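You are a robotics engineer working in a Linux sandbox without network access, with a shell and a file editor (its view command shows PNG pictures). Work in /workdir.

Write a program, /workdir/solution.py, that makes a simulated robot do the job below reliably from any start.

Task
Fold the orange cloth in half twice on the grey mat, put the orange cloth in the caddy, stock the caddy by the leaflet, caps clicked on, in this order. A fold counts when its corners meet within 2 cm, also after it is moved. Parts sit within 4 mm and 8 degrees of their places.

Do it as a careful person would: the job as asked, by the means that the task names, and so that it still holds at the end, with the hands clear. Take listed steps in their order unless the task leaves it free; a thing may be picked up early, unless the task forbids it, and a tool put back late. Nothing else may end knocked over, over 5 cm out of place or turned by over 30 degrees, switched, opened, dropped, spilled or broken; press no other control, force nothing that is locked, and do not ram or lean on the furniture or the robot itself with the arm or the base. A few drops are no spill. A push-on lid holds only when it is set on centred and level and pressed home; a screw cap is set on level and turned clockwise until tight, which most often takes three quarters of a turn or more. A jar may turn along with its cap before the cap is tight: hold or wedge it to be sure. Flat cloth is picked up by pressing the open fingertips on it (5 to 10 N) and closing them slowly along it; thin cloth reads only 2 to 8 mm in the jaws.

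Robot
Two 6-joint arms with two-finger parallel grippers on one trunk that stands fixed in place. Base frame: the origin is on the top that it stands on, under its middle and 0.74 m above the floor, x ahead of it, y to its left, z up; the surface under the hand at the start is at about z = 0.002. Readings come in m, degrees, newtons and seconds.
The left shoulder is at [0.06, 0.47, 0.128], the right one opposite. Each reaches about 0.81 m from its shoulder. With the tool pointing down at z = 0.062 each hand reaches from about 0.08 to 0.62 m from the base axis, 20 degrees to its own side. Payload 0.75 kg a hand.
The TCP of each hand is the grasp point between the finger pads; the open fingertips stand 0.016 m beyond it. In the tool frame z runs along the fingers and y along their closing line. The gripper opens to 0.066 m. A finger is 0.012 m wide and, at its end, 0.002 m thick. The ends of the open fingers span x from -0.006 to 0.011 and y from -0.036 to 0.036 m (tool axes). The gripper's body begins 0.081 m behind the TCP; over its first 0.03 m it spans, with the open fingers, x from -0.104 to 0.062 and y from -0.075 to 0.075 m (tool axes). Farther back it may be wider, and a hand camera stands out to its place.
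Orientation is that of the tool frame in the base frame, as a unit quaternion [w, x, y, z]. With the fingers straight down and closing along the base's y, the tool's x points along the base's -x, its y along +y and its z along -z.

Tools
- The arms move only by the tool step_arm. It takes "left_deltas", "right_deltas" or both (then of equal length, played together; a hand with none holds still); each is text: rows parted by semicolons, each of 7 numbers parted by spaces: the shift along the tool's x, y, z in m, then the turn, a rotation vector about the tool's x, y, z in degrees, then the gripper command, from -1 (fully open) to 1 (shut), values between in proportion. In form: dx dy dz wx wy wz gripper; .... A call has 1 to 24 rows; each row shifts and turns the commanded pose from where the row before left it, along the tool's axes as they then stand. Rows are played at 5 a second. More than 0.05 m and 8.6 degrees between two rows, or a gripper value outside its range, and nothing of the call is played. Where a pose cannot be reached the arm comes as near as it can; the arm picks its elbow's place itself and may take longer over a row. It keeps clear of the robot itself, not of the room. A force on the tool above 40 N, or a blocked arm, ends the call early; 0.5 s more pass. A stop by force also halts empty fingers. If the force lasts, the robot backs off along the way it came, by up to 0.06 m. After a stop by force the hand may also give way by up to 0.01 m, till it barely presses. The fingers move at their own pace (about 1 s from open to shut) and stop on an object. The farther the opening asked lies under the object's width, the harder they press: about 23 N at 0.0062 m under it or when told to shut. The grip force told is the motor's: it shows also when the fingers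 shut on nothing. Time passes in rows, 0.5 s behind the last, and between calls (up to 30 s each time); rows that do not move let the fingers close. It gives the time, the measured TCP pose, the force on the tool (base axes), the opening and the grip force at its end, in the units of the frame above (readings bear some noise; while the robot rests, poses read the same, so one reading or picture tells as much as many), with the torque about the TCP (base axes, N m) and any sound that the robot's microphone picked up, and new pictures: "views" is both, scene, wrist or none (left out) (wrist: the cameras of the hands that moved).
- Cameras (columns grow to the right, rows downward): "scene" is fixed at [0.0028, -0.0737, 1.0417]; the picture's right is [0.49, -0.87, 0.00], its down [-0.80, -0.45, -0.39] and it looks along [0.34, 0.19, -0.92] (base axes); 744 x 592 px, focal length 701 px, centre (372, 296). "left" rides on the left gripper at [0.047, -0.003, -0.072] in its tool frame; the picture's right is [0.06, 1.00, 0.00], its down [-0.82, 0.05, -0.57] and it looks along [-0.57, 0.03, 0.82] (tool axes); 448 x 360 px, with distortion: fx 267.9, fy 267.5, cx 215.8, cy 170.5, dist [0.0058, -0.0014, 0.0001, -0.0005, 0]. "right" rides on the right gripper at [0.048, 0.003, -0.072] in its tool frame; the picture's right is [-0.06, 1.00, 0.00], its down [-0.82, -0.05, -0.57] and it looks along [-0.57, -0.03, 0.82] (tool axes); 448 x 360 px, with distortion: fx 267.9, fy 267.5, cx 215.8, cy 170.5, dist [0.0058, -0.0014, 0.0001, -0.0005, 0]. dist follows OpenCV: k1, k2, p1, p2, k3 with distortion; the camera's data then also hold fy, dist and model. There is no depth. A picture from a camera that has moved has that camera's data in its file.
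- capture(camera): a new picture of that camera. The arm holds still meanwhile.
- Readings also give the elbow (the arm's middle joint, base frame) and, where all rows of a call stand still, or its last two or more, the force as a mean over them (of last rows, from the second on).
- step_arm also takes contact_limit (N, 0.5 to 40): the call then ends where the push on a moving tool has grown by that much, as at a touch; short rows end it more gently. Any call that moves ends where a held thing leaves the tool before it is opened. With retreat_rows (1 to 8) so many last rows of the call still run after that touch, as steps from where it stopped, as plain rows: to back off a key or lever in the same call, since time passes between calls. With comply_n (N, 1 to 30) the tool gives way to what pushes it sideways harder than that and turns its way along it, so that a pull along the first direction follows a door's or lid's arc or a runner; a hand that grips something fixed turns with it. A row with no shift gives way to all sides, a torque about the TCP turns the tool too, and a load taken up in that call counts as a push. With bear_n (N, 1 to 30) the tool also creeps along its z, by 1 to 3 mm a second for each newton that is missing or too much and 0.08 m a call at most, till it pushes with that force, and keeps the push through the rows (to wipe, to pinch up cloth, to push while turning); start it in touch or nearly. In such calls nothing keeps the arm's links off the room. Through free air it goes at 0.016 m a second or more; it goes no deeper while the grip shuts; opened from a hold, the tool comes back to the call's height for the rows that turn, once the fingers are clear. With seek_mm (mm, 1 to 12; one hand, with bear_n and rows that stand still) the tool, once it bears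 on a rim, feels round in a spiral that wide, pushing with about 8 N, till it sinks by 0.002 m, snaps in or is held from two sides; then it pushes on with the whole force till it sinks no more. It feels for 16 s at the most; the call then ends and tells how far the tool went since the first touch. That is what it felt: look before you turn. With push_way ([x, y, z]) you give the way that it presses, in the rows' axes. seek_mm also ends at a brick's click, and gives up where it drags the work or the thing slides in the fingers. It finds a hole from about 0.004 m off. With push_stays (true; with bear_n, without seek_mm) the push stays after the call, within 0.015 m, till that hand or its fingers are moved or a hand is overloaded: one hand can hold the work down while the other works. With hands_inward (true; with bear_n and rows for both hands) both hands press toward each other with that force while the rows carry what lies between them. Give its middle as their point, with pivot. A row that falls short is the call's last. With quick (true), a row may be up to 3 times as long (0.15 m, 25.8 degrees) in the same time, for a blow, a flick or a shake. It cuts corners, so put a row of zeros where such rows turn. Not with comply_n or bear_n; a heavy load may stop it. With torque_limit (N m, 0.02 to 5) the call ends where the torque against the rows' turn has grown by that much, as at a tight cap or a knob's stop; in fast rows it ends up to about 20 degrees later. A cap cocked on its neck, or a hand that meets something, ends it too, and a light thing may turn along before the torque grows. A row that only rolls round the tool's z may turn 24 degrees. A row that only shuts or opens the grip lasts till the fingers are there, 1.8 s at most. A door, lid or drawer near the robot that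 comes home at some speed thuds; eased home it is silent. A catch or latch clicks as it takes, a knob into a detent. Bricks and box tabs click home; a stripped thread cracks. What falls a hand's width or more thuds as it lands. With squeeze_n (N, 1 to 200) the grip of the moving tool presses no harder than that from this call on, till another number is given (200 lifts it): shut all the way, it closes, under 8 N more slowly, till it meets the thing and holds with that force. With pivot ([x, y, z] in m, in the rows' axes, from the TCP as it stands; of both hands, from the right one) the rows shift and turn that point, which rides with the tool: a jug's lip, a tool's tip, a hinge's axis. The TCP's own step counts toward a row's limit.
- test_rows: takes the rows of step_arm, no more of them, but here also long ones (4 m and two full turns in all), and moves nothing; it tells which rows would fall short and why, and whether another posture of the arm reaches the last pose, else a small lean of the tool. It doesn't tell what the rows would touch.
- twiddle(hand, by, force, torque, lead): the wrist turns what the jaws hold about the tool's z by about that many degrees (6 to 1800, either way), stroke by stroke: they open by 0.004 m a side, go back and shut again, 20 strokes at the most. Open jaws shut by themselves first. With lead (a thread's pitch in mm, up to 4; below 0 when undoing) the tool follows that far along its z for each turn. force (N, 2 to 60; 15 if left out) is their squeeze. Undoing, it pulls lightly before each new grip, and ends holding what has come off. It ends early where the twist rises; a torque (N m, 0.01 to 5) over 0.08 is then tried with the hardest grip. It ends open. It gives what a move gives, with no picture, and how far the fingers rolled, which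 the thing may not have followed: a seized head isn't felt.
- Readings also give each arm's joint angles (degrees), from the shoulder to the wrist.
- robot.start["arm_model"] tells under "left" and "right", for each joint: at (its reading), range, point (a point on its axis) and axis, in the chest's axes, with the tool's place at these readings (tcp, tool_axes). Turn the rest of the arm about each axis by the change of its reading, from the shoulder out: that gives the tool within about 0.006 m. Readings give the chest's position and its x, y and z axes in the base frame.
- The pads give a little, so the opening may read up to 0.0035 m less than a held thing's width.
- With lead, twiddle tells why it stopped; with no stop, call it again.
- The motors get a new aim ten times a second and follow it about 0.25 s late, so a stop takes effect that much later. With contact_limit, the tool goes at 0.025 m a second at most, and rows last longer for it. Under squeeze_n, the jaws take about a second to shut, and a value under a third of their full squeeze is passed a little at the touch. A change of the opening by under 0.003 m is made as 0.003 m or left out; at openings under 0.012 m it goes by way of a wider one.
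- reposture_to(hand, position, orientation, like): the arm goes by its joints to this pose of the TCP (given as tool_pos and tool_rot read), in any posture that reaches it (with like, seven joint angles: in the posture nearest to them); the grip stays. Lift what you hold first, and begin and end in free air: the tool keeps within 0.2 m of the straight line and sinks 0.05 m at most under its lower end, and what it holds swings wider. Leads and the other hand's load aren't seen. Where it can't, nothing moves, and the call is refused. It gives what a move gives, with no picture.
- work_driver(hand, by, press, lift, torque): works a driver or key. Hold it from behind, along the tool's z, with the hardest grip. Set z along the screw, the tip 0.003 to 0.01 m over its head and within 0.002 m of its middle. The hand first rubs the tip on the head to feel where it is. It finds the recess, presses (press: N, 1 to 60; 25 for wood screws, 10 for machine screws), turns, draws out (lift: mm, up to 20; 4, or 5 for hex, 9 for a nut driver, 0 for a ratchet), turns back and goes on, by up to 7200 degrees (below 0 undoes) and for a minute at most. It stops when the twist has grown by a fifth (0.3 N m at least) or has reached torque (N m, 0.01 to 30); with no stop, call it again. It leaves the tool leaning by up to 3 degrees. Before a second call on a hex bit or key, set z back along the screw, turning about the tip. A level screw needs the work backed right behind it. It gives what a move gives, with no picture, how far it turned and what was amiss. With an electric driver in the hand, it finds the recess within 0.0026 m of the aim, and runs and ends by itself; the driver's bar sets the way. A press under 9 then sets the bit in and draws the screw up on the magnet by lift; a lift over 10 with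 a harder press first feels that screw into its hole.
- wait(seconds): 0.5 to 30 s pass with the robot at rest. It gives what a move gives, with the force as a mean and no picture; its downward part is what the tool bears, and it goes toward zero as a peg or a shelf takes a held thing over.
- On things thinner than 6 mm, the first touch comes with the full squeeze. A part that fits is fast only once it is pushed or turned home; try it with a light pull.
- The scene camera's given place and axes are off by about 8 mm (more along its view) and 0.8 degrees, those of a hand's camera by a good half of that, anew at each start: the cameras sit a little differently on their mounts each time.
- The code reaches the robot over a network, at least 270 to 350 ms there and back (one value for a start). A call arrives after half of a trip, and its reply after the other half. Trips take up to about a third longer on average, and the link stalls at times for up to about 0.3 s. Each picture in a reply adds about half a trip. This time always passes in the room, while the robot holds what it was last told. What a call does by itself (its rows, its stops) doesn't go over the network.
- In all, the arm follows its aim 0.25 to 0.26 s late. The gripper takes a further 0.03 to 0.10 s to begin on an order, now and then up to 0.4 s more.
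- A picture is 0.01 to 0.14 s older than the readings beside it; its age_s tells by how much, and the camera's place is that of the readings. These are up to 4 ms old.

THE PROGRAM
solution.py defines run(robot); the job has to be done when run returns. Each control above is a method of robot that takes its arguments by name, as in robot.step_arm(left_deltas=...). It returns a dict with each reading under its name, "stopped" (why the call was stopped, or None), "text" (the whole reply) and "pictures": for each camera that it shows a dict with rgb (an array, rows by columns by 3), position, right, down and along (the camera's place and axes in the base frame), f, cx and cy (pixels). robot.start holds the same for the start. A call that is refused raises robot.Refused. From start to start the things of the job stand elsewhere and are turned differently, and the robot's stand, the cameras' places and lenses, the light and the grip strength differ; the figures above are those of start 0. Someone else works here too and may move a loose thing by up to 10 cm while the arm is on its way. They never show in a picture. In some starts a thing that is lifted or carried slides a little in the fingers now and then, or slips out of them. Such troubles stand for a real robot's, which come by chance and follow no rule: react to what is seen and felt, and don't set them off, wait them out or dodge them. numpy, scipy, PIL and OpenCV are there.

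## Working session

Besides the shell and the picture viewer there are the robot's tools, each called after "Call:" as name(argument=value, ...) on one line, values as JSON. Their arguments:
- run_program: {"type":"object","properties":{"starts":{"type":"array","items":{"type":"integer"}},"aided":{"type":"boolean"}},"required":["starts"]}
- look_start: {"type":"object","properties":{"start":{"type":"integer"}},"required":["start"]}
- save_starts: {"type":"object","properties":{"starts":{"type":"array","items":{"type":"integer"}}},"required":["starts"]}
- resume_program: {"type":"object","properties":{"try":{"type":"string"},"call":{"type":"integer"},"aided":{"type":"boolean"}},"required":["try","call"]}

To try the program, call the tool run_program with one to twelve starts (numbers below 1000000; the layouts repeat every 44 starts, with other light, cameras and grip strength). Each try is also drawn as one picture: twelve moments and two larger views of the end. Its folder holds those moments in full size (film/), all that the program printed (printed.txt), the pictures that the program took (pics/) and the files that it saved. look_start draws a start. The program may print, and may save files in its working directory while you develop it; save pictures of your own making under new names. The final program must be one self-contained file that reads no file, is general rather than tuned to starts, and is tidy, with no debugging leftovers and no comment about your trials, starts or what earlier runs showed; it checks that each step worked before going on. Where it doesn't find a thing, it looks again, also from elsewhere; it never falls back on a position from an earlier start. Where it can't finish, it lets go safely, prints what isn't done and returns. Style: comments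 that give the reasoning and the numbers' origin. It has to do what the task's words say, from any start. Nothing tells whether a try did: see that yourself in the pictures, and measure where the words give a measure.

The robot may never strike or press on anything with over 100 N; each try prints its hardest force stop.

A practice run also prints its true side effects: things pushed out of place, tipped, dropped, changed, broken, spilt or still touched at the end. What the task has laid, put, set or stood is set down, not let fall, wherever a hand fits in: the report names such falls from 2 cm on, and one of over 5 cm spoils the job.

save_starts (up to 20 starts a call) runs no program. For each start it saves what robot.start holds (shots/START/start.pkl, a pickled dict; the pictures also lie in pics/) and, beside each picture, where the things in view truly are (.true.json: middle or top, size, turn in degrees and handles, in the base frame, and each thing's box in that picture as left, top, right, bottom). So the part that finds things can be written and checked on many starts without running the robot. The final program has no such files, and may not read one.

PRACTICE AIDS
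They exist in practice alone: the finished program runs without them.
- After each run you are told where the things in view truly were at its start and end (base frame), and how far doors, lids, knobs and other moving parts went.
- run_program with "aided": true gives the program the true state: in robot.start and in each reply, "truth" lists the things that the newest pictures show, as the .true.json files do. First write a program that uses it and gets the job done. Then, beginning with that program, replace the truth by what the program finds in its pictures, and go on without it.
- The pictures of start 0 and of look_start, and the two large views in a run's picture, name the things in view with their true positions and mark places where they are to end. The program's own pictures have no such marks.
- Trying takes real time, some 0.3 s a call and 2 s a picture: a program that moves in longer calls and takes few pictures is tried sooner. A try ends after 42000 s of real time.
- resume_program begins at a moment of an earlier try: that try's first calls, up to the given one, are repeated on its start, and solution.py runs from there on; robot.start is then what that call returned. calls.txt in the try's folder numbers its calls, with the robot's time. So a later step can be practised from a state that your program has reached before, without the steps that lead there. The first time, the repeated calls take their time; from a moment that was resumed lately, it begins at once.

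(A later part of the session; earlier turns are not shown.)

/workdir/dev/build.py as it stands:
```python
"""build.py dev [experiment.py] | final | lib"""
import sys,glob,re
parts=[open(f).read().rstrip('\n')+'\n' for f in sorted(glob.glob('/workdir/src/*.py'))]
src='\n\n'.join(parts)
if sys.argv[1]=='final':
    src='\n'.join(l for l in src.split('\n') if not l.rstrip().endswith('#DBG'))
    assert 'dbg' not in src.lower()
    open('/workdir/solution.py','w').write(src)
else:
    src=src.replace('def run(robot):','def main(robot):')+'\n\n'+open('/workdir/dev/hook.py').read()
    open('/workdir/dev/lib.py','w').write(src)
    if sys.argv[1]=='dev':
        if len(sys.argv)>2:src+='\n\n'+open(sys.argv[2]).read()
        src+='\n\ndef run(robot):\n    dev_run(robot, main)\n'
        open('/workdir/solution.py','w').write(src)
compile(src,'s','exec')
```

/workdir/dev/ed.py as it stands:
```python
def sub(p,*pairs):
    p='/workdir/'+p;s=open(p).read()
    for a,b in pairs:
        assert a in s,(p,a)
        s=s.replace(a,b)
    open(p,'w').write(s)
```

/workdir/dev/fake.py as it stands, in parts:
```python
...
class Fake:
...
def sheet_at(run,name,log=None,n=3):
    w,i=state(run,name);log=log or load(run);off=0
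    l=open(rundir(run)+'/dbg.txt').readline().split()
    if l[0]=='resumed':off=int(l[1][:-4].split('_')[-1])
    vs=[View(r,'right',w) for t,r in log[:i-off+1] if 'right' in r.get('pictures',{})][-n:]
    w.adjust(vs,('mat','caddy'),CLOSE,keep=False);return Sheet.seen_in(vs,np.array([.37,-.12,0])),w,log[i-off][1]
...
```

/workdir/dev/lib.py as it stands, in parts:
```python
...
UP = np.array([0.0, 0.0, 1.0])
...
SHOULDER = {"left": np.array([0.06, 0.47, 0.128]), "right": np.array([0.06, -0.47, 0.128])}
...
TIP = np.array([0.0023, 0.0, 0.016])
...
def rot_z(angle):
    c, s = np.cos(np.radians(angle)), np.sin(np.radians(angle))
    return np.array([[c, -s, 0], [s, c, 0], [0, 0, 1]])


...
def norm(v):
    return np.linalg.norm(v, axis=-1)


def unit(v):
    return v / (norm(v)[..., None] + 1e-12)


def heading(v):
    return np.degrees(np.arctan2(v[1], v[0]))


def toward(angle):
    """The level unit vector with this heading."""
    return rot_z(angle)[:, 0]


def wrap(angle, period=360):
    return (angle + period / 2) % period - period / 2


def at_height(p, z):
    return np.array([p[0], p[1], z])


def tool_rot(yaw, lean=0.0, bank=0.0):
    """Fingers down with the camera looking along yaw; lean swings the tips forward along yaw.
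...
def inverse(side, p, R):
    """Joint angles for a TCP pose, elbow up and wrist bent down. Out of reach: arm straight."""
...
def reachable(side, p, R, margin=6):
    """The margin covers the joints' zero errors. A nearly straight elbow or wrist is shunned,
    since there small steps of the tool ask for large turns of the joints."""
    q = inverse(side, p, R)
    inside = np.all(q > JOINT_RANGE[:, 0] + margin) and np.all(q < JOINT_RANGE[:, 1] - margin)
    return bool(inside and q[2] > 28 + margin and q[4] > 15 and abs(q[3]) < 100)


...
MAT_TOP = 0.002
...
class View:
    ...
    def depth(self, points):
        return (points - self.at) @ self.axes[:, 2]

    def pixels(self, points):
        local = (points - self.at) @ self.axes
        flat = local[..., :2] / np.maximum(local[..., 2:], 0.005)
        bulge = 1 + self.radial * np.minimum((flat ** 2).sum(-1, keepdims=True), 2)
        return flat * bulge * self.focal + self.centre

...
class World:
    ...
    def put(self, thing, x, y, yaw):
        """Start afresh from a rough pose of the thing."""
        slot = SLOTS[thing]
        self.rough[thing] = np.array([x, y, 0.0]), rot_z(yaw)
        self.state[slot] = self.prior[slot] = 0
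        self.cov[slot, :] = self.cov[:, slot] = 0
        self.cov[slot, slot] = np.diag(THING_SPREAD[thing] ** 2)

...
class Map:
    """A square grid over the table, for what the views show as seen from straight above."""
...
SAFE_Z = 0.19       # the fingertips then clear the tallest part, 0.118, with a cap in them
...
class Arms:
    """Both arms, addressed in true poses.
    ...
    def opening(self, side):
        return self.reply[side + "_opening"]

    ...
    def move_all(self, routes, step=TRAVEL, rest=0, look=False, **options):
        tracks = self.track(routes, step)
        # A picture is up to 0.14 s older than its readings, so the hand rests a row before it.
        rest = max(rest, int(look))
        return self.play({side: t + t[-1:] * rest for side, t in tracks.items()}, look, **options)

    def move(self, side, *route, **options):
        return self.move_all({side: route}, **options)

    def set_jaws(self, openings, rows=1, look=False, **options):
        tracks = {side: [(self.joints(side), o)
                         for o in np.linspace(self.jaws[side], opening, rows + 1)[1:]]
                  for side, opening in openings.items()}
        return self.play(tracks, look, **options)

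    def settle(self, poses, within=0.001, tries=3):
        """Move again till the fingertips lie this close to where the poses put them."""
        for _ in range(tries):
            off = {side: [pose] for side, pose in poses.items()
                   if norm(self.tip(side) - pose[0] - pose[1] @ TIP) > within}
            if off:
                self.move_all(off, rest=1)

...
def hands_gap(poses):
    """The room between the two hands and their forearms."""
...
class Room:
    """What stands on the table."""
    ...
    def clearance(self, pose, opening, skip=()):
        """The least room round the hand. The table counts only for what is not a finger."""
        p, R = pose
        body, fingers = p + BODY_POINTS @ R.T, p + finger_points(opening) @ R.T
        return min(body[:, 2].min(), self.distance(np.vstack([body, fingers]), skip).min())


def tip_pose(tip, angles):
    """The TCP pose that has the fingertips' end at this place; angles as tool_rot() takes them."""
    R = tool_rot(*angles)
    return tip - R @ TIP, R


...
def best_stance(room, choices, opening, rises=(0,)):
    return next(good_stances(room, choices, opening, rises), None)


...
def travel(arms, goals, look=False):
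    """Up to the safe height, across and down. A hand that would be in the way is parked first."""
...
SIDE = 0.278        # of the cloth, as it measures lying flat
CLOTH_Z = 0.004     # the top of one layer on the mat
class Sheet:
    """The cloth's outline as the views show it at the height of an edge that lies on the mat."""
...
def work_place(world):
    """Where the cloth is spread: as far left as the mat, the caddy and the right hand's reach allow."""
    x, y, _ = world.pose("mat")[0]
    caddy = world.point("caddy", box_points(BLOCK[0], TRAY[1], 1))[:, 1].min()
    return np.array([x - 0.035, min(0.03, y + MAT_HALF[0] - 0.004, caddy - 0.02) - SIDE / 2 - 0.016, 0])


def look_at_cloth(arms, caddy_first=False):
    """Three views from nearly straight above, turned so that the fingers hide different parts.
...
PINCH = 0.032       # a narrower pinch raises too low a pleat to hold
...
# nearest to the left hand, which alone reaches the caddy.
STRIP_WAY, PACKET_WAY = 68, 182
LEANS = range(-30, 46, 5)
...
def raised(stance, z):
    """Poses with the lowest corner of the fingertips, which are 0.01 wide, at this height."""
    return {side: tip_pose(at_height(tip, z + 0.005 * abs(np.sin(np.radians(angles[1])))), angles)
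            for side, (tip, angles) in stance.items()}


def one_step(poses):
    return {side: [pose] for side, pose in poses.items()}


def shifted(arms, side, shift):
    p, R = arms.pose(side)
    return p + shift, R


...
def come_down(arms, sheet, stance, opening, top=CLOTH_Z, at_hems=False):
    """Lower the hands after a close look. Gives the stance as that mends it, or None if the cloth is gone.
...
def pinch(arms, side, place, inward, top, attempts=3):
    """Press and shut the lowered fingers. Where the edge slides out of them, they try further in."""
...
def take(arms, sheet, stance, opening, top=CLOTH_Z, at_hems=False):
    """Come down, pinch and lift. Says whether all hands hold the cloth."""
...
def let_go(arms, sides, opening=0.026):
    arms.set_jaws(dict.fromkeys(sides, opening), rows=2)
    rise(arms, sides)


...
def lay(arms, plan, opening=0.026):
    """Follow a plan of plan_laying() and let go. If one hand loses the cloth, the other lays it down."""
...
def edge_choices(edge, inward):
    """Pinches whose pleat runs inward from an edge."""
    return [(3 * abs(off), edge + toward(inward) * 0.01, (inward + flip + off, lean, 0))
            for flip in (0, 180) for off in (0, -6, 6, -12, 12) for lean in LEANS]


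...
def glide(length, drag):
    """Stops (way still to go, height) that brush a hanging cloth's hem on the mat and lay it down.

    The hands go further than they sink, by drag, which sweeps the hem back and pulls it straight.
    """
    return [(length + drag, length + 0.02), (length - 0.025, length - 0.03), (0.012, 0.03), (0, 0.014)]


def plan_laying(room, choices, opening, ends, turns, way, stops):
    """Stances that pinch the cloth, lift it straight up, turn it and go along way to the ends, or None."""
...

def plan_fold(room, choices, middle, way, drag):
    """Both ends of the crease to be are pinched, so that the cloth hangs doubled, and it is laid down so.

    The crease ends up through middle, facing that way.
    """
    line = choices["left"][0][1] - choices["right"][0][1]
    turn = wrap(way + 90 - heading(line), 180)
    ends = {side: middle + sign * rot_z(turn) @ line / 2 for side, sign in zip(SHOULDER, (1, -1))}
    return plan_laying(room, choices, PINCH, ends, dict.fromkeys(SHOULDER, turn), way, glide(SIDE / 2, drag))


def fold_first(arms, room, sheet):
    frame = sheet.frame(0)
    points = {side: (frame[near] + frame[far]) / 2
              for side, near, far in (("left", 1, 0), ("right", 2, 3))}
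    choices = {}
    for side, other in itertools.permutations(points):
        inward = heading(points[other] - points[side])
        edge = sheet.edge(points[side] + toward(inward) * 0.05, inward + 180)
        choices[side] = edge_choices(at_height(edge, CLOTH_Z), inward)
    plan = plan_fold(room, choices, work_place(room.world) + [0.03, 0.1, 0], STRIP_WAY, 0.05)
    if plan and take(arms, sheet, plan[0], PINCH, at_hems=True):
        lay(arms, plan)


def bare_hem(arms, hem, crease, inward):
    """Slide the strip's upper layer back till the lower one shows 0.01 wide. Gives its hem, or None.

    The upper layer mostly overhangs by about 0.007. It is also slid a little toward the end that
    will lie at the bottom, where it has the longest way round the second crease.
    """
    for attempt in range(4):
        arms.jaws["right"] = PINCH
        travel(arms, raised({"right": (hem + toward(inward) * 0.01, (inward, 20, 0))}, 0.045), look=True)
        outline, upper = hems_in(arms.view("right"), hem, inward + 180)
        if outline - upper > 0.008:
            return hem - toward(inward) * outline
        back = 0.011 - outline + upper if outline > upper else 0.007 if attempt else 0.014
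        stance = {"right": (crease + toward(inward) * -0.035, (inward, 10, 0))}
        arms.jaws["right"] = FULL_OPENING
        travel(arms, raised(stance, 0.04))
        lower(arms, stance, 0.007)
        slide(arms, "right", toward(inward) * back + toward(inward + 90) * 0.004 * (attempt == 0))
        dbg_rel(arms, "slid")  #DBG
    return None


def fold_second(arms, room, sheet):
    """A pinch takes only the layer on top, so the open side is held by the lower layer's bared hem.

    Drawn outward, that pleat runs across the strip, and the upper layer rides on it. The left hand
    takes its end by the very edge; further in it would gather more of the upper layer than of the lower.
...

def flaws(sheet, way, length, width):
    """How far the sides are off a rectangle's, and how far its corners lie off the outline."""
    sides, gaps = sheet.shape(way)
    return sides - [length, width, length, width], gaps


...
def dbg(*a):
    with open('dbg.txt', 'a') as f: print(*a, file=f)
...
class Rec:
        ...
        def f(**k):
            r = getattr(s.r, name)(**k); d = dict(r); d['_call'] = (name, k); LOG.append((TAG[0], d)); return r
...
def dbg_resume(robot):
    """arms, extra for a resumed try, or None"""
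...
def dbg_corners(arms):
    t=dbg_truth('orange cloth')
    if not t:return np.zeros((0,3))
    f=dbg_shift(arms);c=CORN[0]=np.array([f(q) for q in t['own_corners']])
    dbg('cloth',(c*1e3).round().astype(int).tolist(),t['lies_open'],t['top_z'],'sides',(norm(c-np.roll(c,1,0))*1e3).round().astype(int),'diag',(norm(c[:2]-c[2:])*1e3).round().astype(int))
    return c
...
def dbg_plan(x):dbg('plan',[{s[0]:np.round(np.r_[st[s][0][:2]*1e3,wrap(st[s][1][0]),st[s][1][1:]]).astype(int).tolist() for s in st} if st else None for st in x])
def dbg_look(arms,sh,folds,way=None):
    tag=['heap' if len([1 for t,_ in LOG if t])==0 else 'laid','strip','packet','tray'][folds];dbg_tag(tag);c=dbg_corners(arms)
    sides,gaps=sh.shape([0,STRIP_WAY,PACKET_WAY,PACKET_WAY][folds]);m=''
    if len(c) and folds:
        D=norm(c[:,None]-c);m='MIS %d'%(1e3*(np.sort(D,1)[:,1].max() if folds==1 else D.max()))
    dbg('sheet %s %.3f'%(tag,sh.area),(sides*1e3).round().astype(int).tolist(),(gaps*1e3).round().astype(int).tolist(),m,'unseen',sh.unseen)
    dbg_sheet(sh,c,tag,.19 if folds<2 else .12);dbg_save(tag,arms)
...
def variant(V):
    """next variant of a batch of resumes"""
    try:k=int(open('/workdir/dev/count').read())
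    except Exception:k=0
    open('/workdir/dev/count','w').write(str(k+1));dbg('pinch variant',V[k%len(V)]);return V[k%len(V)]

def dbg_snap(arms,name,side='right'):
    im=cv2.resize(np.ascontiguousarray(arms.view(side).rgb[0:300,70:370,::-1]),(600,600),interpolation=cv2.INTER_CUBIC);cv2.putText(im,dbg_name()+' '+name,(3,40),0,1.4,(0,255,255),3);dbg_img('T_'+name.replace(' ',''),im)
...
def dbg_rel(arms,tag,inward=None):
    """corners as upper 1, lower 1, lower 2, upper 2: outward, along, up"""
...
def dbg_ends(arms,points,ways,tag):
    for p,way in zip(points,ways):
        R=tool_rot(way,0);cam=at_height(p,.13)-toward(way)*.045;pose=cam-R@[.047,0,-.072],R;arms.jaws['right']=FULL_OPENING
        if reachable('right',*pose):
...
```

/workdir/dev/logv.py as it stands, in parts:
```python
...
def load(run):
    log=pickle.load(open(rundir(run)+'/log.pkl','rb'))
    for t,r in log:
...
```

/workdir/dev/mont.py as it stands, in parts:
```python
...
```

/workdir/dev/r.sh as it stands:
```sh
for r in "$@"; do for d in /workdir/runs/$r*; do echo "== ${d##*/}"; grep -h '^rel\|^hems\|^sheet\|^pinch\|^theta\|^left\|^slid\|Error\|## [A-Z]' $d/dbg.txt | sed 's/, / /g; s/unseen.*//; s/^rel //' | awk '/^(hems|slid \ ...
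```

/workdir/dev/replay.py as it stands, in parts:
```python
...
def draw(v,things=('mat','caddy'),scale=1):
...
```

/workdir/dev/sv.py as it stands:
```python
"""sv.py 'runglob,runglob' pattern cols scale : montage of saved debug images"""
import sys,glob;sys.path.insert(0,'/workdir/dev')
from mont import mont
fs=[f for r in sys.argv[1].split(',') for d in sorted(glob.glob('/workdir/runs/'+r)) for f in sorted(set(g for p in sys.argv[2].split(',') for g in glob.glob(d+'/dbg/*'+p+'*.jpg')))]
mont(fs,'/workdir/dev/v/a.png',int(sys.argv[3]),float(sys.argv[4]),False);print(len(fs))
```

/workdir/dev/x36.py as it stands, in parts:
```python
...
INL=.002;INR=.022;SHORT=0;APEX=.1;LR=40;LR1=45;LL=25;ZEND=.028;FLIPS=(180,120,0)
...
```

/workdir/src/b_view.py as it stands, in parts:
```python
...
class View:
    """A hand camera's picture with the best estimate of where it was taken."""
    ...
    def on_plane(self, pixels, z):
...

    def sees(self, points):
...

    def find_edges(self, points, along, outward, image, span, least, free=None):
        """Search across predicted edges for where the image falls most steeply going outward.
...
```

```bash
cd /workdir; grep -n "JOINT_RANGE =" -A2 src/a_kin.py; cat dev/ed.py; cp src/g_fold.py dev/g_fold_old.py; cp src/f_sheet.py dev/f_sheet_old.py; cp src/g_cloth.py dev/g_cloth_old.py
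python - <<'E'
import re
s=open('/workdir/src/g_fold.py').read()
i=s.index('def plan_fold(');j=s.index('def flaws(')
new='''def fold_first(arms, room, sheet):
    """Both ends of the crease to be are pinched, so that the cloth hangs doubled, and it is laid down so."""
    frame = sheet.frame(0)
    points = {side: (frame[near] + frame[far]) / 2
              for side, near, far in (("left", 1, 0), ("right", 2, 3))}
    choices = {}
    for side, other in itertools.permutations(points):
        inward = heading(points[other] - points[side])
        edge = sheet.edge(points[side] + toward(inward) * 0.05, inward + 180)
        choices[side] = edge_choices(at_height(edge, CLOTH_Z), inward)
    line = choices["left"][0][1] - choices["right"][0][1]
    turn = wrap(STRIP_WAY + 90 - heading(line), 180)
    crease = work_place(room.world) + [CREASE[0], CREASE[1], 0]
    ends = {side: crease + sign * rot_z(turn) @ line / 2 for side, sign in zip(SHOULDER, (1, -1))}
    plan = plan_laying(room, choices, PINCH, ends, dict.fromkeys(SHOULDER, turn), STRIP_WAY, glide(SIDE / 2, 0.05))
    if plan and take(arms, sheet, plan[0], PINCH, at_hems=True):
        lay(arms, plan)


CREASE = -0.015, 0.135
ALONG=.024;INL=.002;S=.036;LR=35;OPR=.05;SLACK=.008;PHI=95;RZ=.011;GU=.035;GV=.012;BANK=42;ZEND=.014;ROLL=120;LEND=(.028,.01,.024)


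def plan_page(room, frame):
    """Routes on which the hands turn the strip's far half over like a page, or None."""
    closed_end, open_end, open_start, closed_start = frame
    along = unit(open_end - open_start + closed_end - closed_start)
    across = unit(closed_end - open_end + closed_start - open_start)
    for bank, lean in itertools.product((BANK, 30), (45, 35, 25)):
        right = [tip_pose(at_height(open_end + across * GU - along * back, z), (heading(across), tilt, -bank * share))
                 for back, z, tilt, share in ((0.2, 0.06, 28, -0.25), (0.15, 0.1, 22, 0), (0.1, 0.1, 15, 0.35), (0.05, 0.065, 10, 0.85),
                                              (GV + 0.004, 0.03, 10, 1), (GV, ZEND, 10, 1))]
        left = []
        for back, z, share in ((0.19, 0.08, 0), (0.14, 0.092, 0.3), (0.1, 0.09, 0.6), (0.06, 0.06, 0.85), (LEND[0] + 0.007, 0.035, 1), (LEND[0], LEND[2], 1)):
            R = tool_rot(heading(-across) + 15 - 45 * share, 35 + (lean - 35) * share) @ rot_z(ROLL * share)
            left.append((at_height(closed_end - along * back - across * LEND[1], z) - R @ TIP, R))
        routes = {"left": left, "right": right}
        dbg("theta", bank, lean, [[inverse(side, *route[k]).round().astype(int).tolist() for k in (0, -1)] for side, route in routes.items()],  #DBG
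            [int(1e3 * min(room.clearance(pose, 0.026) for pose in route)) for route in routes.values()], [int(1e3 * hands_gap(dict(zip(routes, poses)))) for poses in zip(left, right)])  #DBG
        if all(reachable(side, *pose) and room.clearance(pose, 0.026) > 0.012 for side, route in routes.items() for pose in route):
            return routes
    return None


def fold_second(arms, room, sheet):
    """A pinch takes only the layer on top. So the left hand lifts the far end by the crease, till it
    stands like a wall along a diagonal; there the right hand can take both layers by their faces."""
    frame = sheet.frame(STRIP_WAY) + UP * MAT_TOP
    closed_end, open_end, open_start, closed_start = frame
    along = unit(open_end - open_start + closed_end - closed_start)
    across = unit(closed_end - open_end + closed_start - open_start)
    diagonal, outward = unit(along + across), unit(across - along)
    dbg_rel(arms, "start", heading(across))  #DBG
    edge = at_height(sheet.edge(closed_start + along * ALONG - across * 0.05, heading(across)), CLOTH_Z)
    choices = [(2 * abs(off), edge - across * (INL + 0.005 * np.cos(np.radians(lean))), (heading(-across) + off, lean, 0))
               for lean in range(20, 45, 5) for off in (0, 10, 20)]
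    left, page = best_stance(room, {"left": choices}, PINCH, (0, 0.05)), plan_page(room, frame)
    dbg_plan([left])  #DBG
    if not (left and page):
        return
    right = {"right": (open_start + diagonal * S, (heading(diagonal), LR, 0))}
    arms.jaws["right"] = OPR
    travel(arms, raised(right, SAFE_Z))
    left = come_down(arms, sheet, left, PINCH, 0.005, True)
    if not left:
        return
    if not pinch(arms, "left", left["left"], heading(-across), 0.005, 4):
        return let_go(arms, left)
    dbg_rel(arms, "L shut")  #DBG
    tip, (yaw, lean, _) = left["left"]
    foot = open_start + diagonal * ((tip - open_start) @ diagonal)
    radius = norm(at_height(tip - foot, 0)) - SLACK
    arms.move("left", tip_pose(at_height(tip, 0.016), (yaw, lean, 0)),
              *(tip_pose(foot + outward * radius * np.cos(angle) + UP * (radius * np.sin(angle) + 0.004), (turned, tilt, 0))
                for angle, turned, tilt in np.linspace((np.radians(25), yaw, lean), (np.radians(PHI), heading(-across) + 15, 35), 5)), step=0.01, tied=True, rest=1)
    dbg_rel(arms, "wall")  #DBG
    arms.move_all(one_step(raised({"right": (right["right"][0] - diagonal * 0.03, right["right"][1])}, 0.07)), look=True)
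    dbg_snap(arms, "hover")  #DBG
    arms.move_all(one_step(raised(right, RZ + 0.01)), step=0.01)
    arms.move_all(one_step(raised(right, RZ)), step=0.01, rest=1)
    arms.settle(raised(right, RZ), 0.0015)
    dbg_snap(arms, "down")  #DBG
    arms.set_jaws({"right": 0}, squeeze_n=20)
    dbg("pinch", arms.opening("left"), arms.opening("right")); dbg_snap(arms, "shut"); dbg_rel(arms, "shut")  #DBG
    arms.move_all(page, step=0.012, tied=True, rest=1)
    dbg_rel(arms, "low"); dbg_snap(arms, "low"); dbg("pinch", [arms.opening(s) for s in SHOULDER])  #DBG
    arms.set_jaws({"left": 0.026, "right": 0.012}, rows=2)
    arms.move_all({"left": [shifted(arms, "left", UP * 0.02), shifted(arms, "left", UP * 0.05)],
                   "right": [shifted(arms, "right", along * 0.03), shifted(arms, "right", along * 0.03 + UP * 0.04)]}, step=0.01)
    dbg_rel(arms, "laid")  #DBG


'''
s=s[:i]+new+s[j:]
open('/workdir/src/g_fold.py','w').write(s)
s=open('/workdir/src/g_cloth.py').read()
s=s.replace("STRIP_WAY, PACKET_WAY = 68, 182","STRIP_WAY, PACKET_WAY = 86, 86")
open('/workdir/src/g_cloth.py','w').write(s)
E
python dev/build.py lib
cat > dev/t8.py <<'E'
import sys;sys.path.insert(0,'/workdir/dev')
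from fake import *
import lib
lib.dbg=lambda *a:print(*[str(x)[:250].replace(', ',' ') for x in a]) if a[0] in('theta','plan') or str(a[0]).startswith('##') else None
Sheet.shift_in=lambda *a:np.zeros(3);Sheet.still_in=lambda *a:True;Arms.view=lambda *a:None;lib.dbg_snap=lib.dbg_rel=lambda *a:None
def rect(c,way,l,w):
    g=Map(c-.36,c+.36,.001);P=g.points(0)-c;m=(np.abs(P@toward(way))<l/2)&(np.abs(P@toward(way+90))<w/2);return Sheet(g,m,m*1.,m|True)
sh,w,r=sheet_at('065_start3','laid')
for my,cy,yaw in eval(sys.argv[1]):
    w.put('mat',np.array([.375,my,0]),0);w.put('caddy',np.array([.415,cy,0]),yaw);P=work_place(w);print('==',my,cy,yaw,P)
    for name,s,f in(('flat',rect(P,0,.279,.279),fold_first),('strip',rect(P+[*lib.CREASE,0]-toward(STRIP_WAY)*.072,STRIP_WAY,.144,.279),fold_second)):
        if name in sys.argv[2]:a=Arms(Fake(r),w);f(a,Room(w),s)
E
grep -n "def put" -A6 src/b_view.py; python dev/t8.py "[(-.145,.2,-90),(-.195,.076,180)]" flat,strip
```

```text
31:JOINT_RANGE = np.array([[-175, 175], [-104, 70], [2, 178], [-175, 175], [-105, 126], [-175, 175]])
32-
33-# The gripper. The middle of the fingertips' end lies 0.016 beyond the TCP and, as they span x
def sub(p,*pairs):
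    p='/workdir/'+p;s=open(p).read()
    for a,b in pairs:
        assert a in s,(p,a)
        s=s.replace(a,b)
    open(p,'w').write(s)
250:    def put(self, thing, x, y, yaw):
251-        """Start afresh from a rough pose of the thing."""
252-        slot = SLOTS[thing]
253-        self.rough[thing] = np.array([x, y, 0.0]), rot_z(yaw)
254-        self.state[slot] = self.prior[slot] = 0
255-        self.cov[slot, :] = self.cov[:, slot] = 0
256-        self.cov[slot, slot] = np.diag(THING_SPREAD[thing] ** 2)Traceback (most recent call last):
  File "/workdir/dev/t8.py", line 10, in <module>
    w.put('mat',np.array([.375,my,0]),0);w.put('caddy',np.array([.415,cy,0]),yaw);P=work_place(w);print('==',my,cy,yaw,P)
    ~~~~~^^^^^^^^^^^^^^^^^^^^^^^^^^^^^^^
TypeError: World.put() missing 1 required positional argument: 'yaw'
```

```bash
cd /workdir; sed -i "s/w.put('mat',np.array(\[.375,my,0\]),0);w.put('caddy',np.array(\[.415,cy,0\]),yaw)/w.put('mat',.375,my,0);w.put('caddy',.415,cy,yaw)/" dev/t8.py; python dev/t8.py "[(-.145,.2,-90),(-.195,.15,-90),(-.195,.076,180)]" flat,strip
```

```text
== -0.145 0.2 -90 [ 0.34  -0.125  0.   ]
plan [{'l': [340 4 90 -5 0] 'r': [340 -254 90 0 0]} {'l': [340 4 90 -15 0] 'r': [340 -254 90 0 0]} None None None None]
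plan [{'l': [340 4 90 -5 0] 'r': [340 -254 -90 0 0]} {'l': [340 4 90 -15 0] 'r': [340 -254 -90 0 0]} None None None None]
plan [{'l': [340 4 -90 5 0] 'r': [340 -254 90 0 0]} {'l': [340 4 -90 15 0] 'r': [340 -254 90 0 0]} {'l': [183 -170 -4 5 -45] 'r': [441 -188 176 0 0]} {'l': [188 -95 -4 5 -45] 'r': [446 -113 176 -5 0]} {'l': [195 7,
theta 42 45 [[[-51 25 87 -26 39 45] [-55 26 105 -61 49 -129]] [[38 22 94 34 56 -63] [92 19 119 -58 53 43]]] [9 12] [24 30 24 47 73 72]
theta 42 35 [[[-51 25 87 -26 39 45] [-58 24 101 -45 48 -145]] [[38 22 94 34 56 -63] [92 19 119 -58 53 43]]] [31 12] [24 26 13 30 55 55]
theta 42 25 [[[-51 25 87 -26 39 45] [-62 25 97 -29 50 -161]] [[38 22 94 34 56 -63] [92 19 119 -58 53 43]]] [53 12] [24 21 2 13 39 39]
theta 30 45 [[[-51 25 87 -26 39 45] [-55 26 105 -61 49 -129]] [[38 21 96 32 53 -63] [86 15 118 -44 45 29]]] [9 39] [22 30 23 36 55 54]
theta 30 35 [[[-51 25 87 -26 39 45] [-58 24 101 -45 48 -145]] [[38 21 96 32 53 -63] [86 15 118 -44 45 29]]] [31 39] [22 26 12 20 37 37]
theta 30 25 [[[-51 25 87 -26 39 45] [-62 25 97 -29 50 -161]] [[38 21 96 32 53 -63] [86 15 118 -44 45 29]]] [53 39] [22 21 2 8 18 18]
plan [{'l': [439 -5 -94 25 0]}]
== -0.195 0.15 -90 [ 0.34  -0.144  0.   ]
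plan [{'l': [340 -15 90 -10 0] 'r': [340 -273 90 0 0]} {'l': [340 -15 90 -20 0] 'r': [340 -273 90 0 0]} None None None None]
plan [{'l': [340 -15 90 -10 0] 'r': [340 -273 -90 0 0]} {'l': [340 -15 90 -20 0] 'r': [340 -273 -90 0 0]} None None None None]
plan [{'l': [340 -15 -90 10 0] 'r': [340 -273 90 0 0]} {'l': [340 -15 -90 20 0] 'r': [340 -273 90 0 0]} {'l': [183 -189 -4 10 -45] 'r': [441 -207 176 0 0]} {'l': [188 -114 -4 10 -45] 'r': [446 -132 176 0 0]} {'l': [
theta 42 45 [[[-52 28 83 -24 40 42] [-56 28 101 -60 49 -132]] [[35 20 98 34 56 -66] [92 16 123 -59 52 46]]] [9 16] [24 30 24 47 73 72]
theta 42 35 [[[-52 28 83 -24 40 42] [-60 27 97 -44 48 -148]] [[35 20 98 34 56 -66] [92 16 123 -59 52 46]]] [31 16] [24 26 13 30 55 55]
theta 42 25 [[[-52 28 83 -24 40 42] [-63 27 92 -28 51 -163]] [[35 20 98 34 56 -66] [92 16 123 -59 52 46]]] [47 16] [24 21 2 13 39 39]
theta 30 45 [[[-52 28 83 -24 40 42] [-56 28 101 -60 49 -132]] [[36 19 99 33 53 -66] [86 12 122 -45 44 31]]] [9 42] [22 30 23 36 55 54]
theta 30 35 [[[-52 28 83 -24 40 42] [-60 27 97 -44 48 -148]] [[36 19 99 33 53 -66] [86 12 122 -45 44 31]]] [31 42] [22 26 12 20 37 37]
theta 30 25 [[[-52 28 83 -24 40 42] [-63 27 92 -28 51 -163]] [[36 19 99 33 53 -66] [86 12 122 -45 44 31]]] [47 42] [22 21 2 8 18 18]
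plan [{'l': [439 -24 -94 35 0]}]
== -0.195 0.076 180 [ 0.34  -0.224  0.   ]
plan [{'l': [340 -95 -90 30 0] 'r': [340 -353 90 0 0]} {'l': [340 -95 -90 40 0] 'r': [340 -353 90 0 0]} {'l': [183 -269 -28 45 -45] 'r': [441 -287 176 0 0]} {'l': [188 -194 -4 20 -45] 'r': [446 -212 176 0 0]} {'l': 
theta 42 45 [[[-57 42 59 -17 48 30] [-61 39 81 -54 51 -145]] [[26 14 108 35 58 -77] [93 6 140 -64 49 53]]] [14 30] [24 30 24 47 73 72]
theta 42 35 [[[-57 42 59 -17 48 30] [-64 39 75 -38 53 -160]] [[26 14 108 35 58 -77] [93 6 140 -64 49 53]]] [32 30] [24 26 13 30 55 55]
theta 42 25 [[[-57 42 59 -17 48 30] [-67 41 68 -24 59 -173]] [[26 14 108 35 58 -77] [93 6 140 -64 49 53]]] [51 30] [24 21 2 13 39 39]
theta 30 45 [[[-57 42 59 -17 48 30] [-61 39 81 -54 51 -145]] [[26 12 110 35 54 -77] [85 0 139 -50 40 36]]] [14 54] [22 30 23 36 55 54]
theta 30 35 [[[-57 42 59 -17 48 30] [-64 39 75 -38 53 -160]] [[26 12 110 35 54 -77] [85 0 139 -50 40 36]]] [32 54] [22 26 12 20 37 37]
theta 30 25 [[[-57 42 59 -17 48 30] [-67 41 68 -24 59 -173]] [[26 12 110 35 54 -77] [85 0 139 -50 40 36]]] [51 54] [22 21 2 8 18 18]
plan [{'l': [439 -104 -84 35 0]}]
```

```bash
cd /workdir; sed -i 's/room.clearance(pose, 0.026) > 0.012 for side/room.clearance(pose, 0.026) > 0.008 for side/; s/for bank, lean in itertools.product((BANK, 30), (45, 35, 25))/for bank, lean in itertools.product((BANK, 30), (40, 33))/' src/g_fold.py
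cat > dev/x38.py <<'E'
def main(robot):
    globals().update(variant(VARS))
    arms,e=dbg_resume(robot);room=Room(arms.world)
    sh=look_at_cloth(arms);dbg_corners(arms)
    if sh.area>.8:fold_first(arms,room,sh);sh=look_at_cloth(arms);dbg_look(arms,sh,1)
    fold_second(arms,room,sh);sh=look_at_cloth(arms);dbg_look(arms,sh,2);dbg_ends(arms,sh.frame(STRIP_WAY)[1:2],[STRIP_WAY-45],'free')
VARS=[{}]
E
python dev/build.py dev dev/x38.py
```

```text
(no output)
```

Call:
resume_program(try="065_start3", call=59, aided=true)

```text
start 3: the program ran to its end; ended at 292 s after 32 calls; force stops 0; side effects: none; picture: runs/089_start3/film.png
truly, at the start (base frame, m): orange cloth middle [0.403, -0.126, 0.019], its own corners [[0.294, -0.099, 0.003], [0.356, -0.157, 0.003], [0.468, -0.224, 0.005], [0.468, -0.012, 0.004]], 37% lying open; grey mat top [0.375, -0.145, 0.002], turned -90.0 degrees; caddy top [0.446, 0.2, 0.004], turned -90.0 degrees; white spray bottle middle [0.4, 0.433, 0.048], turned 146.0 degrees; red air blower middle [0.142, 0.165, 0.059], turned -32.0 degrees; yellow swab tube middle [0.227, 0.153, 0.039], turned -153.0 degrees; green putty pot middle [0.025, 0.302, 0.022], turned -145.0 degrees; blue bottle cap middle [0.314, 0.337, 0.015], turned 52.0 degrees; black tube cap middle [0.206, 0.402, 0.009], turned -45.0 degrees; green pot lid middle [0.246, 0.295, 0.008], turned -62.0 degrees; teal cleaning caddy middle [0.415, 0.2, 0.017], turned -90.0 degrees; leaflet middle [0.644, 0.285, 0.133], turned -90.0 degrees
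truly, at the end (base frame, m): orange cloth middle [0.323, -0.045, 0.004], its own corners [[0.18, -0.104, 0.007], [0.454, -0.114, 0.003], [0.462, -0.11, 0.003], [0.184, -0.103, 0.003]], 51% lying open; grey mat top [0.375, -0.145, 0.002], turned -90.0 degrees; caddy top [0.446, 0.2, 0.004], turned -90.0 degrees; white spray bottle middle [0.4, 0.433, 0.048], turned 146.0 degrees; red air blower middle [0.142, 0.165, 0.059], turned -32.0 degrees; yellow swab tube middle [0.227, 0.153, 0.039], turned -153.0 degrees; green putty pot middle [0.025, 0.302, 0.022], turned -145.0 degrees; blue bottle cap middle [0.314, 0.337, 0.015], turned 52.0 degrees; black tube cap middle [0.206, 0.402, 0.009], turned -45.0 degrees; green pot lid middle [0.246, 0.295, 0.008], turned -62.0 degrees; teal cleaning caddy middle [0.415, 0.2, 0.017], turned -90.0 degrees; leaflet middle [0.644, 0.285, 0.133], turned -90.0 degrees; blue data lead middle [0.427, -0.453, 0.002]
```

```bash
cd /workdir; bash dev/r.sh 089 | sed 's/theta[^|]*|//g'; python dev/sv.py '089*' S_,T_ 4 .45
```

```text
== 089_start3
pinch variant {} | pinch left 0.0022 | pinch right 0.0022 | sheet strip 0.531 [140 283 148 281] [2 3 9 0] MIS 8 
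start [[2 131 3] [-2 139 3] [2 -139 3] [3 -143 7]]
 ## GONE
sheet packet 0.531 [140 283 148 281] [1 3 10 1] MIS 282 
3
```

View /workdir/dev/v/a.png

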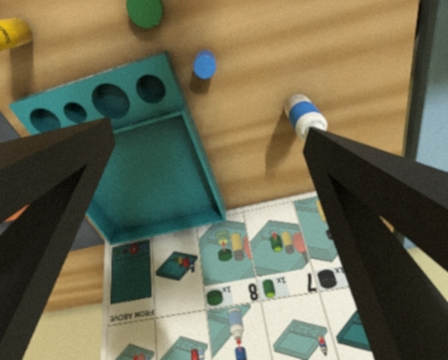

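```bash
cd /workdir; grep -n "GONE" -B6 runs/089_start3/dbg.txt | cut -c1-170; ls runs/089_start3/pics | grep left | tail -3; ls runs/089_start3/state*; cp $(ls runs/089_start3/pics/*left.png | tail -1) dev/v/a.png
```

```text
57-rel start [[2, 131, 3], [-2, 139, 3], [2, -139, 3], [3, -143, 7]]
58-theta 42 40 [[[-49, 23, 91, -27, 37, 45], [-55, 23, 107, -54, 47, -136]], [[39, 26, 89, 33, 58, -62], [91, 20, 116, -58, 52, 41]]] [20, 17] [21, 26, 16, 36, 63, 62]
59-plan [{'l': [447, 16, -92, 20, 0]}]
60- 26  269 r n24 [ 0.425  -0.1092  0.1929] e [-0.7  0.6 -1.4 -0.2  0.2 -0.2] F [-8.8, -5.4, -2.3] op 0.0501 0.0  
61- 27  270 r n2 [ 0.4416 -0.0999  0.1908] e [-0.3 -0.6 -2.  -0.2  0.  -0.1] F [-10.0, -6.5, -3.2] op 0.0501 0.0  
62- 28  275 l n18 [0.4483 0.0177 0.058 ] e [ 1.6  1.2  1.3  0.2  0.2 -0.2] F [1.7, -0.7, 2.5] op 0.0316 0.1  
63:## GONE
116_left.png
117_left.json
117_left.png
runs/089_start3/state_packet_90.pkl
runs/089_start3/state_strip_83.pkl
```

View /workdir/dev/v/a.png

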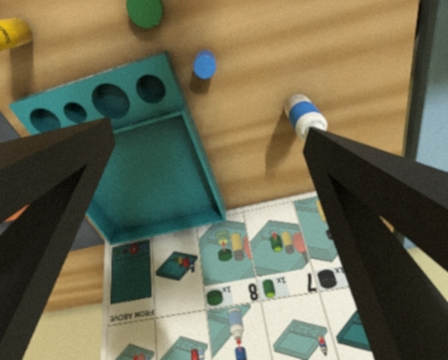

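```bash
cd /workdir; cat dev/replay.py | head -30; python - <<'E'
import sys;sys.path.insert(0,'/workdir/dev')
from replay import *
log=load('089_start3');r=log[28][1];print(r['pictures'].keys());cv2.imwrite('/workdir/dev/v/a.png',r['pictures']['left']['rgb'][...,::-1])
E
sed -n '/def find_edges/,/return/p' src/b_view.py
```

```text
import sys;sys.path.insert(0,'/workdir/dev')
from lib import *
import lib
from logv import load,rundir
from mont import mont
lib.dbg_move=lambda *a:None
lib.dbg=lambda *a:print(*a)
class Replay:
    Refused=Exception
    def __init__(s,run):
        s.log=load(run);s.start=s.log[0][1];s.i=0
    def __getattr__(s,n):
        def f(**k):
            s.i+=1;return s.log[s.i][1]
        return f
def draw(v,things=('mat','caddy'),scale=1):
    im=cv2.resize(np.ascontiguousarray(v.rgb[...,::-1]),None,fx=scale,fy=scale,interpolation=cv2.INTER_CUBIC)
    w=v.world
    for t,es in(('mat',[MAT_EDGES]),('caddy',[CADDY_EDGES,RIM_EDGES])):
        if t not in things or t not in w.rough:continue
        for e in es:
            P=w.point(t,e.at)
            for p in v.pixels(P)[v.depth(P)>.02]:
                cv2.circle(im,tuple(np.clip((p+.5)*scale-.5,-1e4,1e4).round().astype(int).tolist()),1,(0,0,255),-1)
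    return im
def offline_survey(run,last=None):
    log=load(run);w=World()
    allv=[]
    for i,(t,r) in enumerate(log):
        if i==0 or (t not in('','survey')):continue
dict_keys(['left'])
    def find_edges(self, points, along, outward, image, span, least, free=None):
        """Search across predicted edges for where the image falls most steeply going outward.

        Gives the indices of the points with such a fall, its pixels and the pixel normals.
        """
        start = self.pixels(points)
        tangent = unit(self.pixels(points + along * 1e-3) - start)
        normal = tangent[:, ::-1] * [1, -1]
        normal *= np.sign(((self.pixels(points + outward * 1e-3) - start) * normal).sum(1))[:, None]
        steps = np.arange(-span - 2, span + 2.1, 0.5)
        line = start[:, None] + steps[None, :, None] * normal[:, None]
        profile = np.mean([sample(image, line + k * tangent[:, None]) for k in (-1.5, 0, 1.5)], 0)
        steps, fall = steps[2:-2], profile[:, :-4] - profile[:, 4:]
        fall = fall * sample(self.free if free is None else free, line[:, 2:-2], 0, False)
        peak = np.argmax(fall * (1 - 0.3 * np.abs(steps) / span), 1).clip(1, len(steps) - 2)
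        before, top, after = (fall[np.arange(len(points)), peak + k] for k in (-1, 0, 1))
        shift = 0.25 * (before - after) / np.minimum(before - 2 * top + after, -1e-6)
        found = start + (steps[peak] + shift.clip(-0.5, 0.5))[:, None] * normal
        good = np.flatnonzero((top > least) & (before > 0) & (after > 0) & (self.depth(points) > 0.02))
        return good, found[good], normal[good]
```

View /workdir/dev/v/a.png

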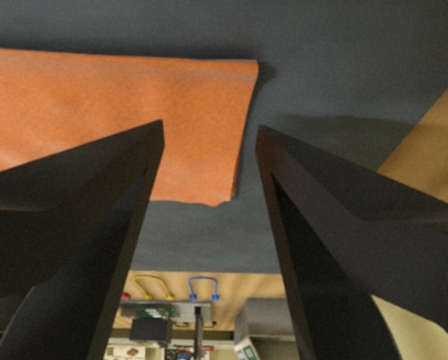

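```bash
cd /workdir; python dev/build.py lib; python - <<'E'
import sys;sys.path.insert(0,'/workdir/dev')
from fake import *
log=load('089_start3')
sh,w,r=sheet_at('089_start3','strip',log);v=View(log[28][1],'left',w);near=np.array([.447,.016,.004])
along = unit(np.roll(sh.rim, -3, 0) - np.roll(sh.rim, 3, 0));points = sh.rim + UP * CLOTH_Z
keep = np.flatnonzero((norm(sh.rim - at_height(near, 0)) < 0.05) & v.sees(points))[::2]
points, outward = points[keep], np.cross(along[keep], UP)
for least in(.15,.05):
    i, found, _ = v.find_edges(points, along[keep], outward, -v.tealness, 18, least)
    beyond = ((v.on_plane(found, CLOTH_Z) - points[i]) * outward[i]).sum(1);print(len(keep),len(i),(beyond*1e3).round().astype(int))
print(v.tealness[40:75:3,150].round(2))
E
grep -n "tealness" src/b_view.py | head -5
```

```text
119:        self.tealness, self.warmth = (green - red) / level, (red - blue) / level
299:                 "caddy": [(CADDY_EDGES, view.tealness, span, 0.15), (RIM_EDGES, view.light, min(span, 8), 0.12)]}
312:                fits = (sample(view.warmth, inside) < 0.3) & (sample(view.tealness, inside) < 0.2)
315:                fits = sample(view.tealness, outside if e is RIM_EDGES else inside) > 0.2Traceback (most recent call last):
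  File "<stdin>", line 4, in <module>
  File "/workdir/dev/fake.py", line 28, in sheet_at
    w.adjust(vs,('mat','caddy'),CLOSE,keep=False);return Sheet.seen_in(vs,np.array([.37,-.12,0])),w,log[i-off][1]
                                                                                                    ~~~^^^^^^^
IndexError: list index out of range
```

```bash
cd /workdir; sed -i "s/    l=open(rundir(run)+'\/dbg.txt').readline().split()/    l=([x for x in open(rundir(run)+'\/dbg.txt') if x.startswith('resumed')]+['-'])[0].split()/" dev/fake.py; python - <<'E'
import sys;sys.path.insert(0,'/workdir/dev')
from fake import *
log=load('089_start3')
sh,w,r=sheet_at('089_start3','strip',log);v=View(log[28][1],'left',w);near=np.array([.447,.016,.004])
along = unit(np.roll(sh.rim, -3, 0) - np.roll(sh.rim, 3, 0));points = sh.rim + UP * CLOTH_Z
keep = np.flatnonzero((norm(sh.rim - at_height(near, 0)) < 0.05) & v.sees(points))[::2]
points, outward = points[keep], np.cross(along[keep], UP)
for least in(.15,.05):
    i, found, _ = v.find_edges(points, along[keep], outward, -v.tealness, 18, least)
    beyond = ((v.on_plane(found, CLOTH_Z) - points[i]) * outward[i]).sum(1);print(len(keep),len(i),(beyond*1e3).round().astype(int))
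print(v.tealness[40:75:3,150].round(2))
E
```

```text
64 21 [-1 -1 -1 -1 -1 -2 -1 -1 -1 -1 -1 -1 -1 -2 -1 -1 -1 -2 -2 -3 -9]
64 36 [-1 -1 -1 -1 -1 -2 -1 -1 -1 -1 -1 -1 -1 -2 -1 -1 -1 -2 -2 -3 -3 -9 -9 -9 -9 -9 -9 -9 -9 -9 -9 -9 -9 -9 -9 -9]
[-0.04 -0.05 -0.02 -0.05 -0.01 -0.27 -0.62 -0.74 -0.7  -0.63 -0.62 -0.63]
```

```bash
cd /workdir; python - <<'E'
import sys;sys.path.insert(0,'/workdir/dev')
from fake import *
log=load('089_start3')
sh,w,r=sheet_at('089_start3','strip',log);ims=[]
for side,k in [('left',28)]+[('right',k) for k in range(21,25) if 'right' in log[k][1].get('pictures',{})][-2:]:
    v=View(log[k][1],side,w);im=draw(v);P=sh.rim[::4]+UP*CLOTH_Z
    for p in v.pixels(P)[v.depth(P)>.02]:cv2.circle(im,tuple(p.round().astype(int).tolist()),1,(0,255,0),-1)
    ims.append(im)
cv2.imwrite('/workdir/dev/v/a.png',np.hstack(ims))
E
```

```text
(no output)
```

View /workdir/dev/v/a.png

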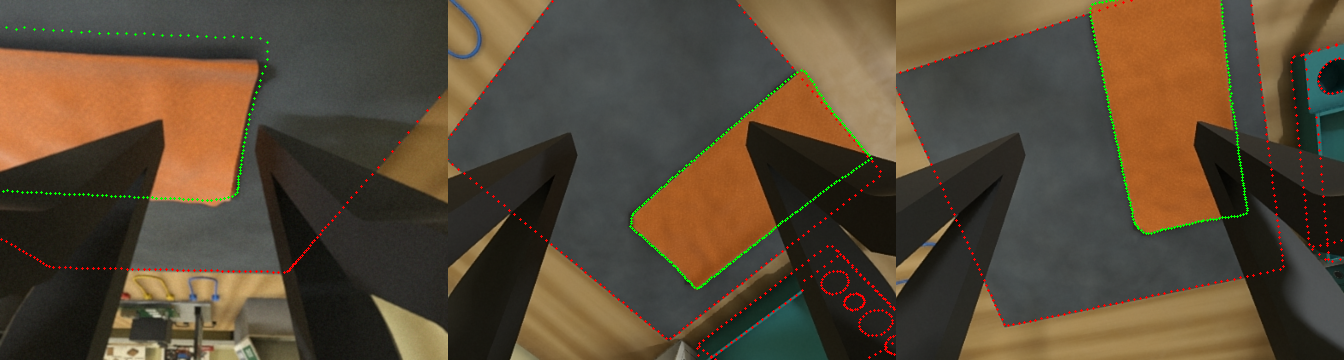

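```bash
cd /workdir; python - <<'E'
import sys;sys.path.insert(0,'dev')
from ed import sub
sub('src/g_fold.py',("CREASE = -0.015, 0.135","CREASE = 0.005, 0.135"),("INL=.002","INL=.008"),("come_down(arms, sheet, left, PINCH, 0.005, True)","come_down(arms, sheet, left, PINCH, 0.005)"))
E
python dev/build.py dev dev/x38.py; sed -i 's/| sed .s\/, \/ \/g; s\/unseen/| grep -v "^theta\\|variant {}" &/' dev/r.sh; cat dev/r.sh | cut -c1-220
```

```text
for r in "$@"; do for d in /workdir/runs/$r*; do echo "== ${d##*/}"; grep -h '^rel\|^hems\|^sheet\|^pinch\|^theta\|^left\|^slid\|Error\|## [A-Z]' $d/dbg.txt | grep -v "^theta\|variant {}" | sed 's/, / /g; s/unseen.*//; s
```

Call:
resume_program(try="065_start3", call=59, aided=true)

```text
start 3: the program ran to its end; ended at 352 s after 59 calls; force stops 0; side effects: none; picture: runs/090_start3/film.png
truly, at the start (base frame, m): orange cloth middle [0.403, -0.126, 0.019], its own corners [[0.294, -0.099, 0.003], [0.356, -0.157, 0.003], [0.468, -0.224, 0.005], [0.468, -0.012, 0.004]], 37% lying open; grey mat top [0.375, -0.145, 0.002], turned -90.0 degrees; caddy top [0.446, 0.2, 0.004], turned -90.0 degrees; white spray bottle middle [0.4, 0.433, 0.048], turned 146.0 degrees; red air blower middle [0.142, 0.165, 0.059], turned -32.0 degrees; yellow swab tube middle [0.227, 0.153, 0.039], turned -153.0 degrees; green putty pot middle [0.025, 0.302, 0.022], turned -145.0 degrees; blue bottle cap middle [0.314, 0.337, 0.015], turned 52.0 degrees; black tube cap middle [0.206, 0.402, 0.009], turned -45.0 degrees; green pot lid middle [0.246, 0.295, 0.008], turned -62.0 degrees; teal cleaning caddy middle [0.415, 0.2, 0.017], turned -90.0 degrees; leaflet middle [0.644, 0.285, 0.133], turned -90.0 degrees
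truly, at the end (base frame, m): orange cloth middle [0.239, -0.037, 0.011], its own corners [[0.219, -0.103, 0.007], [0.163, -0.087, 0.006], [0.175, -0.107, 0.006], [0.21, -0.095, 0.003]], 26% lying open; grey mat top [0.375, -0.145, 0.002], turned -90.0 degrees; caddy top [0.446, 0.2, 0.004], turned -90.0 degrees; white spray bottle middle [0.4, 0.433, 0.048], turned 146.0 degrees; red air blower middle [0.142, 0.165, 0.059], turned -32.0 degrees; yellow swab tube middle [0.225, 0.153, 0.039], turned -150.0 degrees; green putty pot middle [0.025, 0.302, 0.022], turned -145.0 degrees; blue bottle cap middle [0.314, 0.337, 0.015], turned 52.0 degrees; black tube cap middle [0.206, 0.402, 0.009], turned -45.0 degrees; green pot lid middle [0.246, 0.295, 0.008], turned -62.0 degrees; teal cleaning caddy middle [0.415, 0.2, 0.017], turned -90.0 degrees; leaflet middle [0.644, 0.285, 0.133], turned -90.0 degrees; blue data lead middle [0.427, -0.453, 0.002]
```

Call:
resume_program(try="065_start1", call=80, aided=true)

```text
start 1: the program ran to its end; ended at 428 s after 63 calls; force stops 0; side effects: none; picture: runs/091_start1/film.png
truly, at the start (base frame, m): orange cloth middle [0.406, -0.093, 0.021], its own corners [[0.305, -0.051, 0.013], [0.358, -0.102, 0.003], [0.484, -0.205, 0.005], [0.478, 0.008, 0.005]], 36% lying open; caddy top [0.422, 0.25, 0.005], turned 178.0 degrees; white spray bottle middle [0.216, 0.284, 0.048], turned -82.0 degrees; red air blower middle [0.239, 0.215, 0.059], turned -22.0 degrees; yellow swab tube middle [0.275, 0.441, 0.039], turned 132.0 degrees; green putty pot middle [0.213, 0.407, 0.022], turned -35.0 degrees; blue bottle cap middle [0.427, 0.448, 0.015], turned 16.0 degrees; black tube cap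 middle [0.36, 0.459, 0.009], turned 120.0 degrees; green pot lid middle [0.258, 0.507, 0.008], turned -57.0 degrees; blue data plug middle [0.403, -0.445, 0.004], turned 90.0 degrees; yellow data plug middle [0.354, -0.445, 0.004], turned 90.0 degrees; blue data plug middle [0.451, -0.445, 0.004], turned 90.0 degrees; yellow data plug middle [0.306, -0.445, 0.004], turned 90.0 degrees; blue data lead middle [0.427, -0.353, 0.002]; yellow data lead middle [0.33, -0.353, 0.002]; disk test rig middle [0.325, -0.66, 0.056], turned -90.0 degrees
truly, at the end (base frame, m): orange cloth middle [0.245, -0.032, 0.01], its own corners [[0.223, -0.097, 0.005], [0.248, -0.081, 0.027], [0.259, -0.093, 0.012], [0.214, -0.093, 0.003]], 21% lying open; grey mat top [0.375, -0.045, 0.002], turned -90.0 degrees; caddy top [0.422, 0.25, 0.005], turned 178.0 degrees; white spray bottle middle [0.216, 0.284, 0.048], turned -82.0 degrees; red air blower middle [0.239, 0.215, 0.059], turned -22.0 degrees; yellow swab tube middle [0.275, 0.441, 0.039], turned 132.0 degrees; green putty pot middle [0.213, 0.407, 0.022], turned -35.0 degrees; blue bottle cap middle [0.427, 0.448, 0.015], turned 16.0 degrees; black tube cap middle [0.36, 0.459, 0.009], turned 120.0 degrees; green pot lid middle [0.258, 0.507, 0.008], turned -57.0 degrees; red data lead middle [0.233, -0.353, 0.002]; teal cleaning caddy middle [0.423, 0.281, 0.018], turned 178.0 degrees; yellow data lead middle [0.33, -0.353, 0.002]; blue data lead middle [0.427, -0.353, 0.002]; yellow data plug middle [0.306, -0.445, 0.004], turned 90.0 degrees; leaflet middle [0.644, 0.407, 0.133], turned -90.0 degrees
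```

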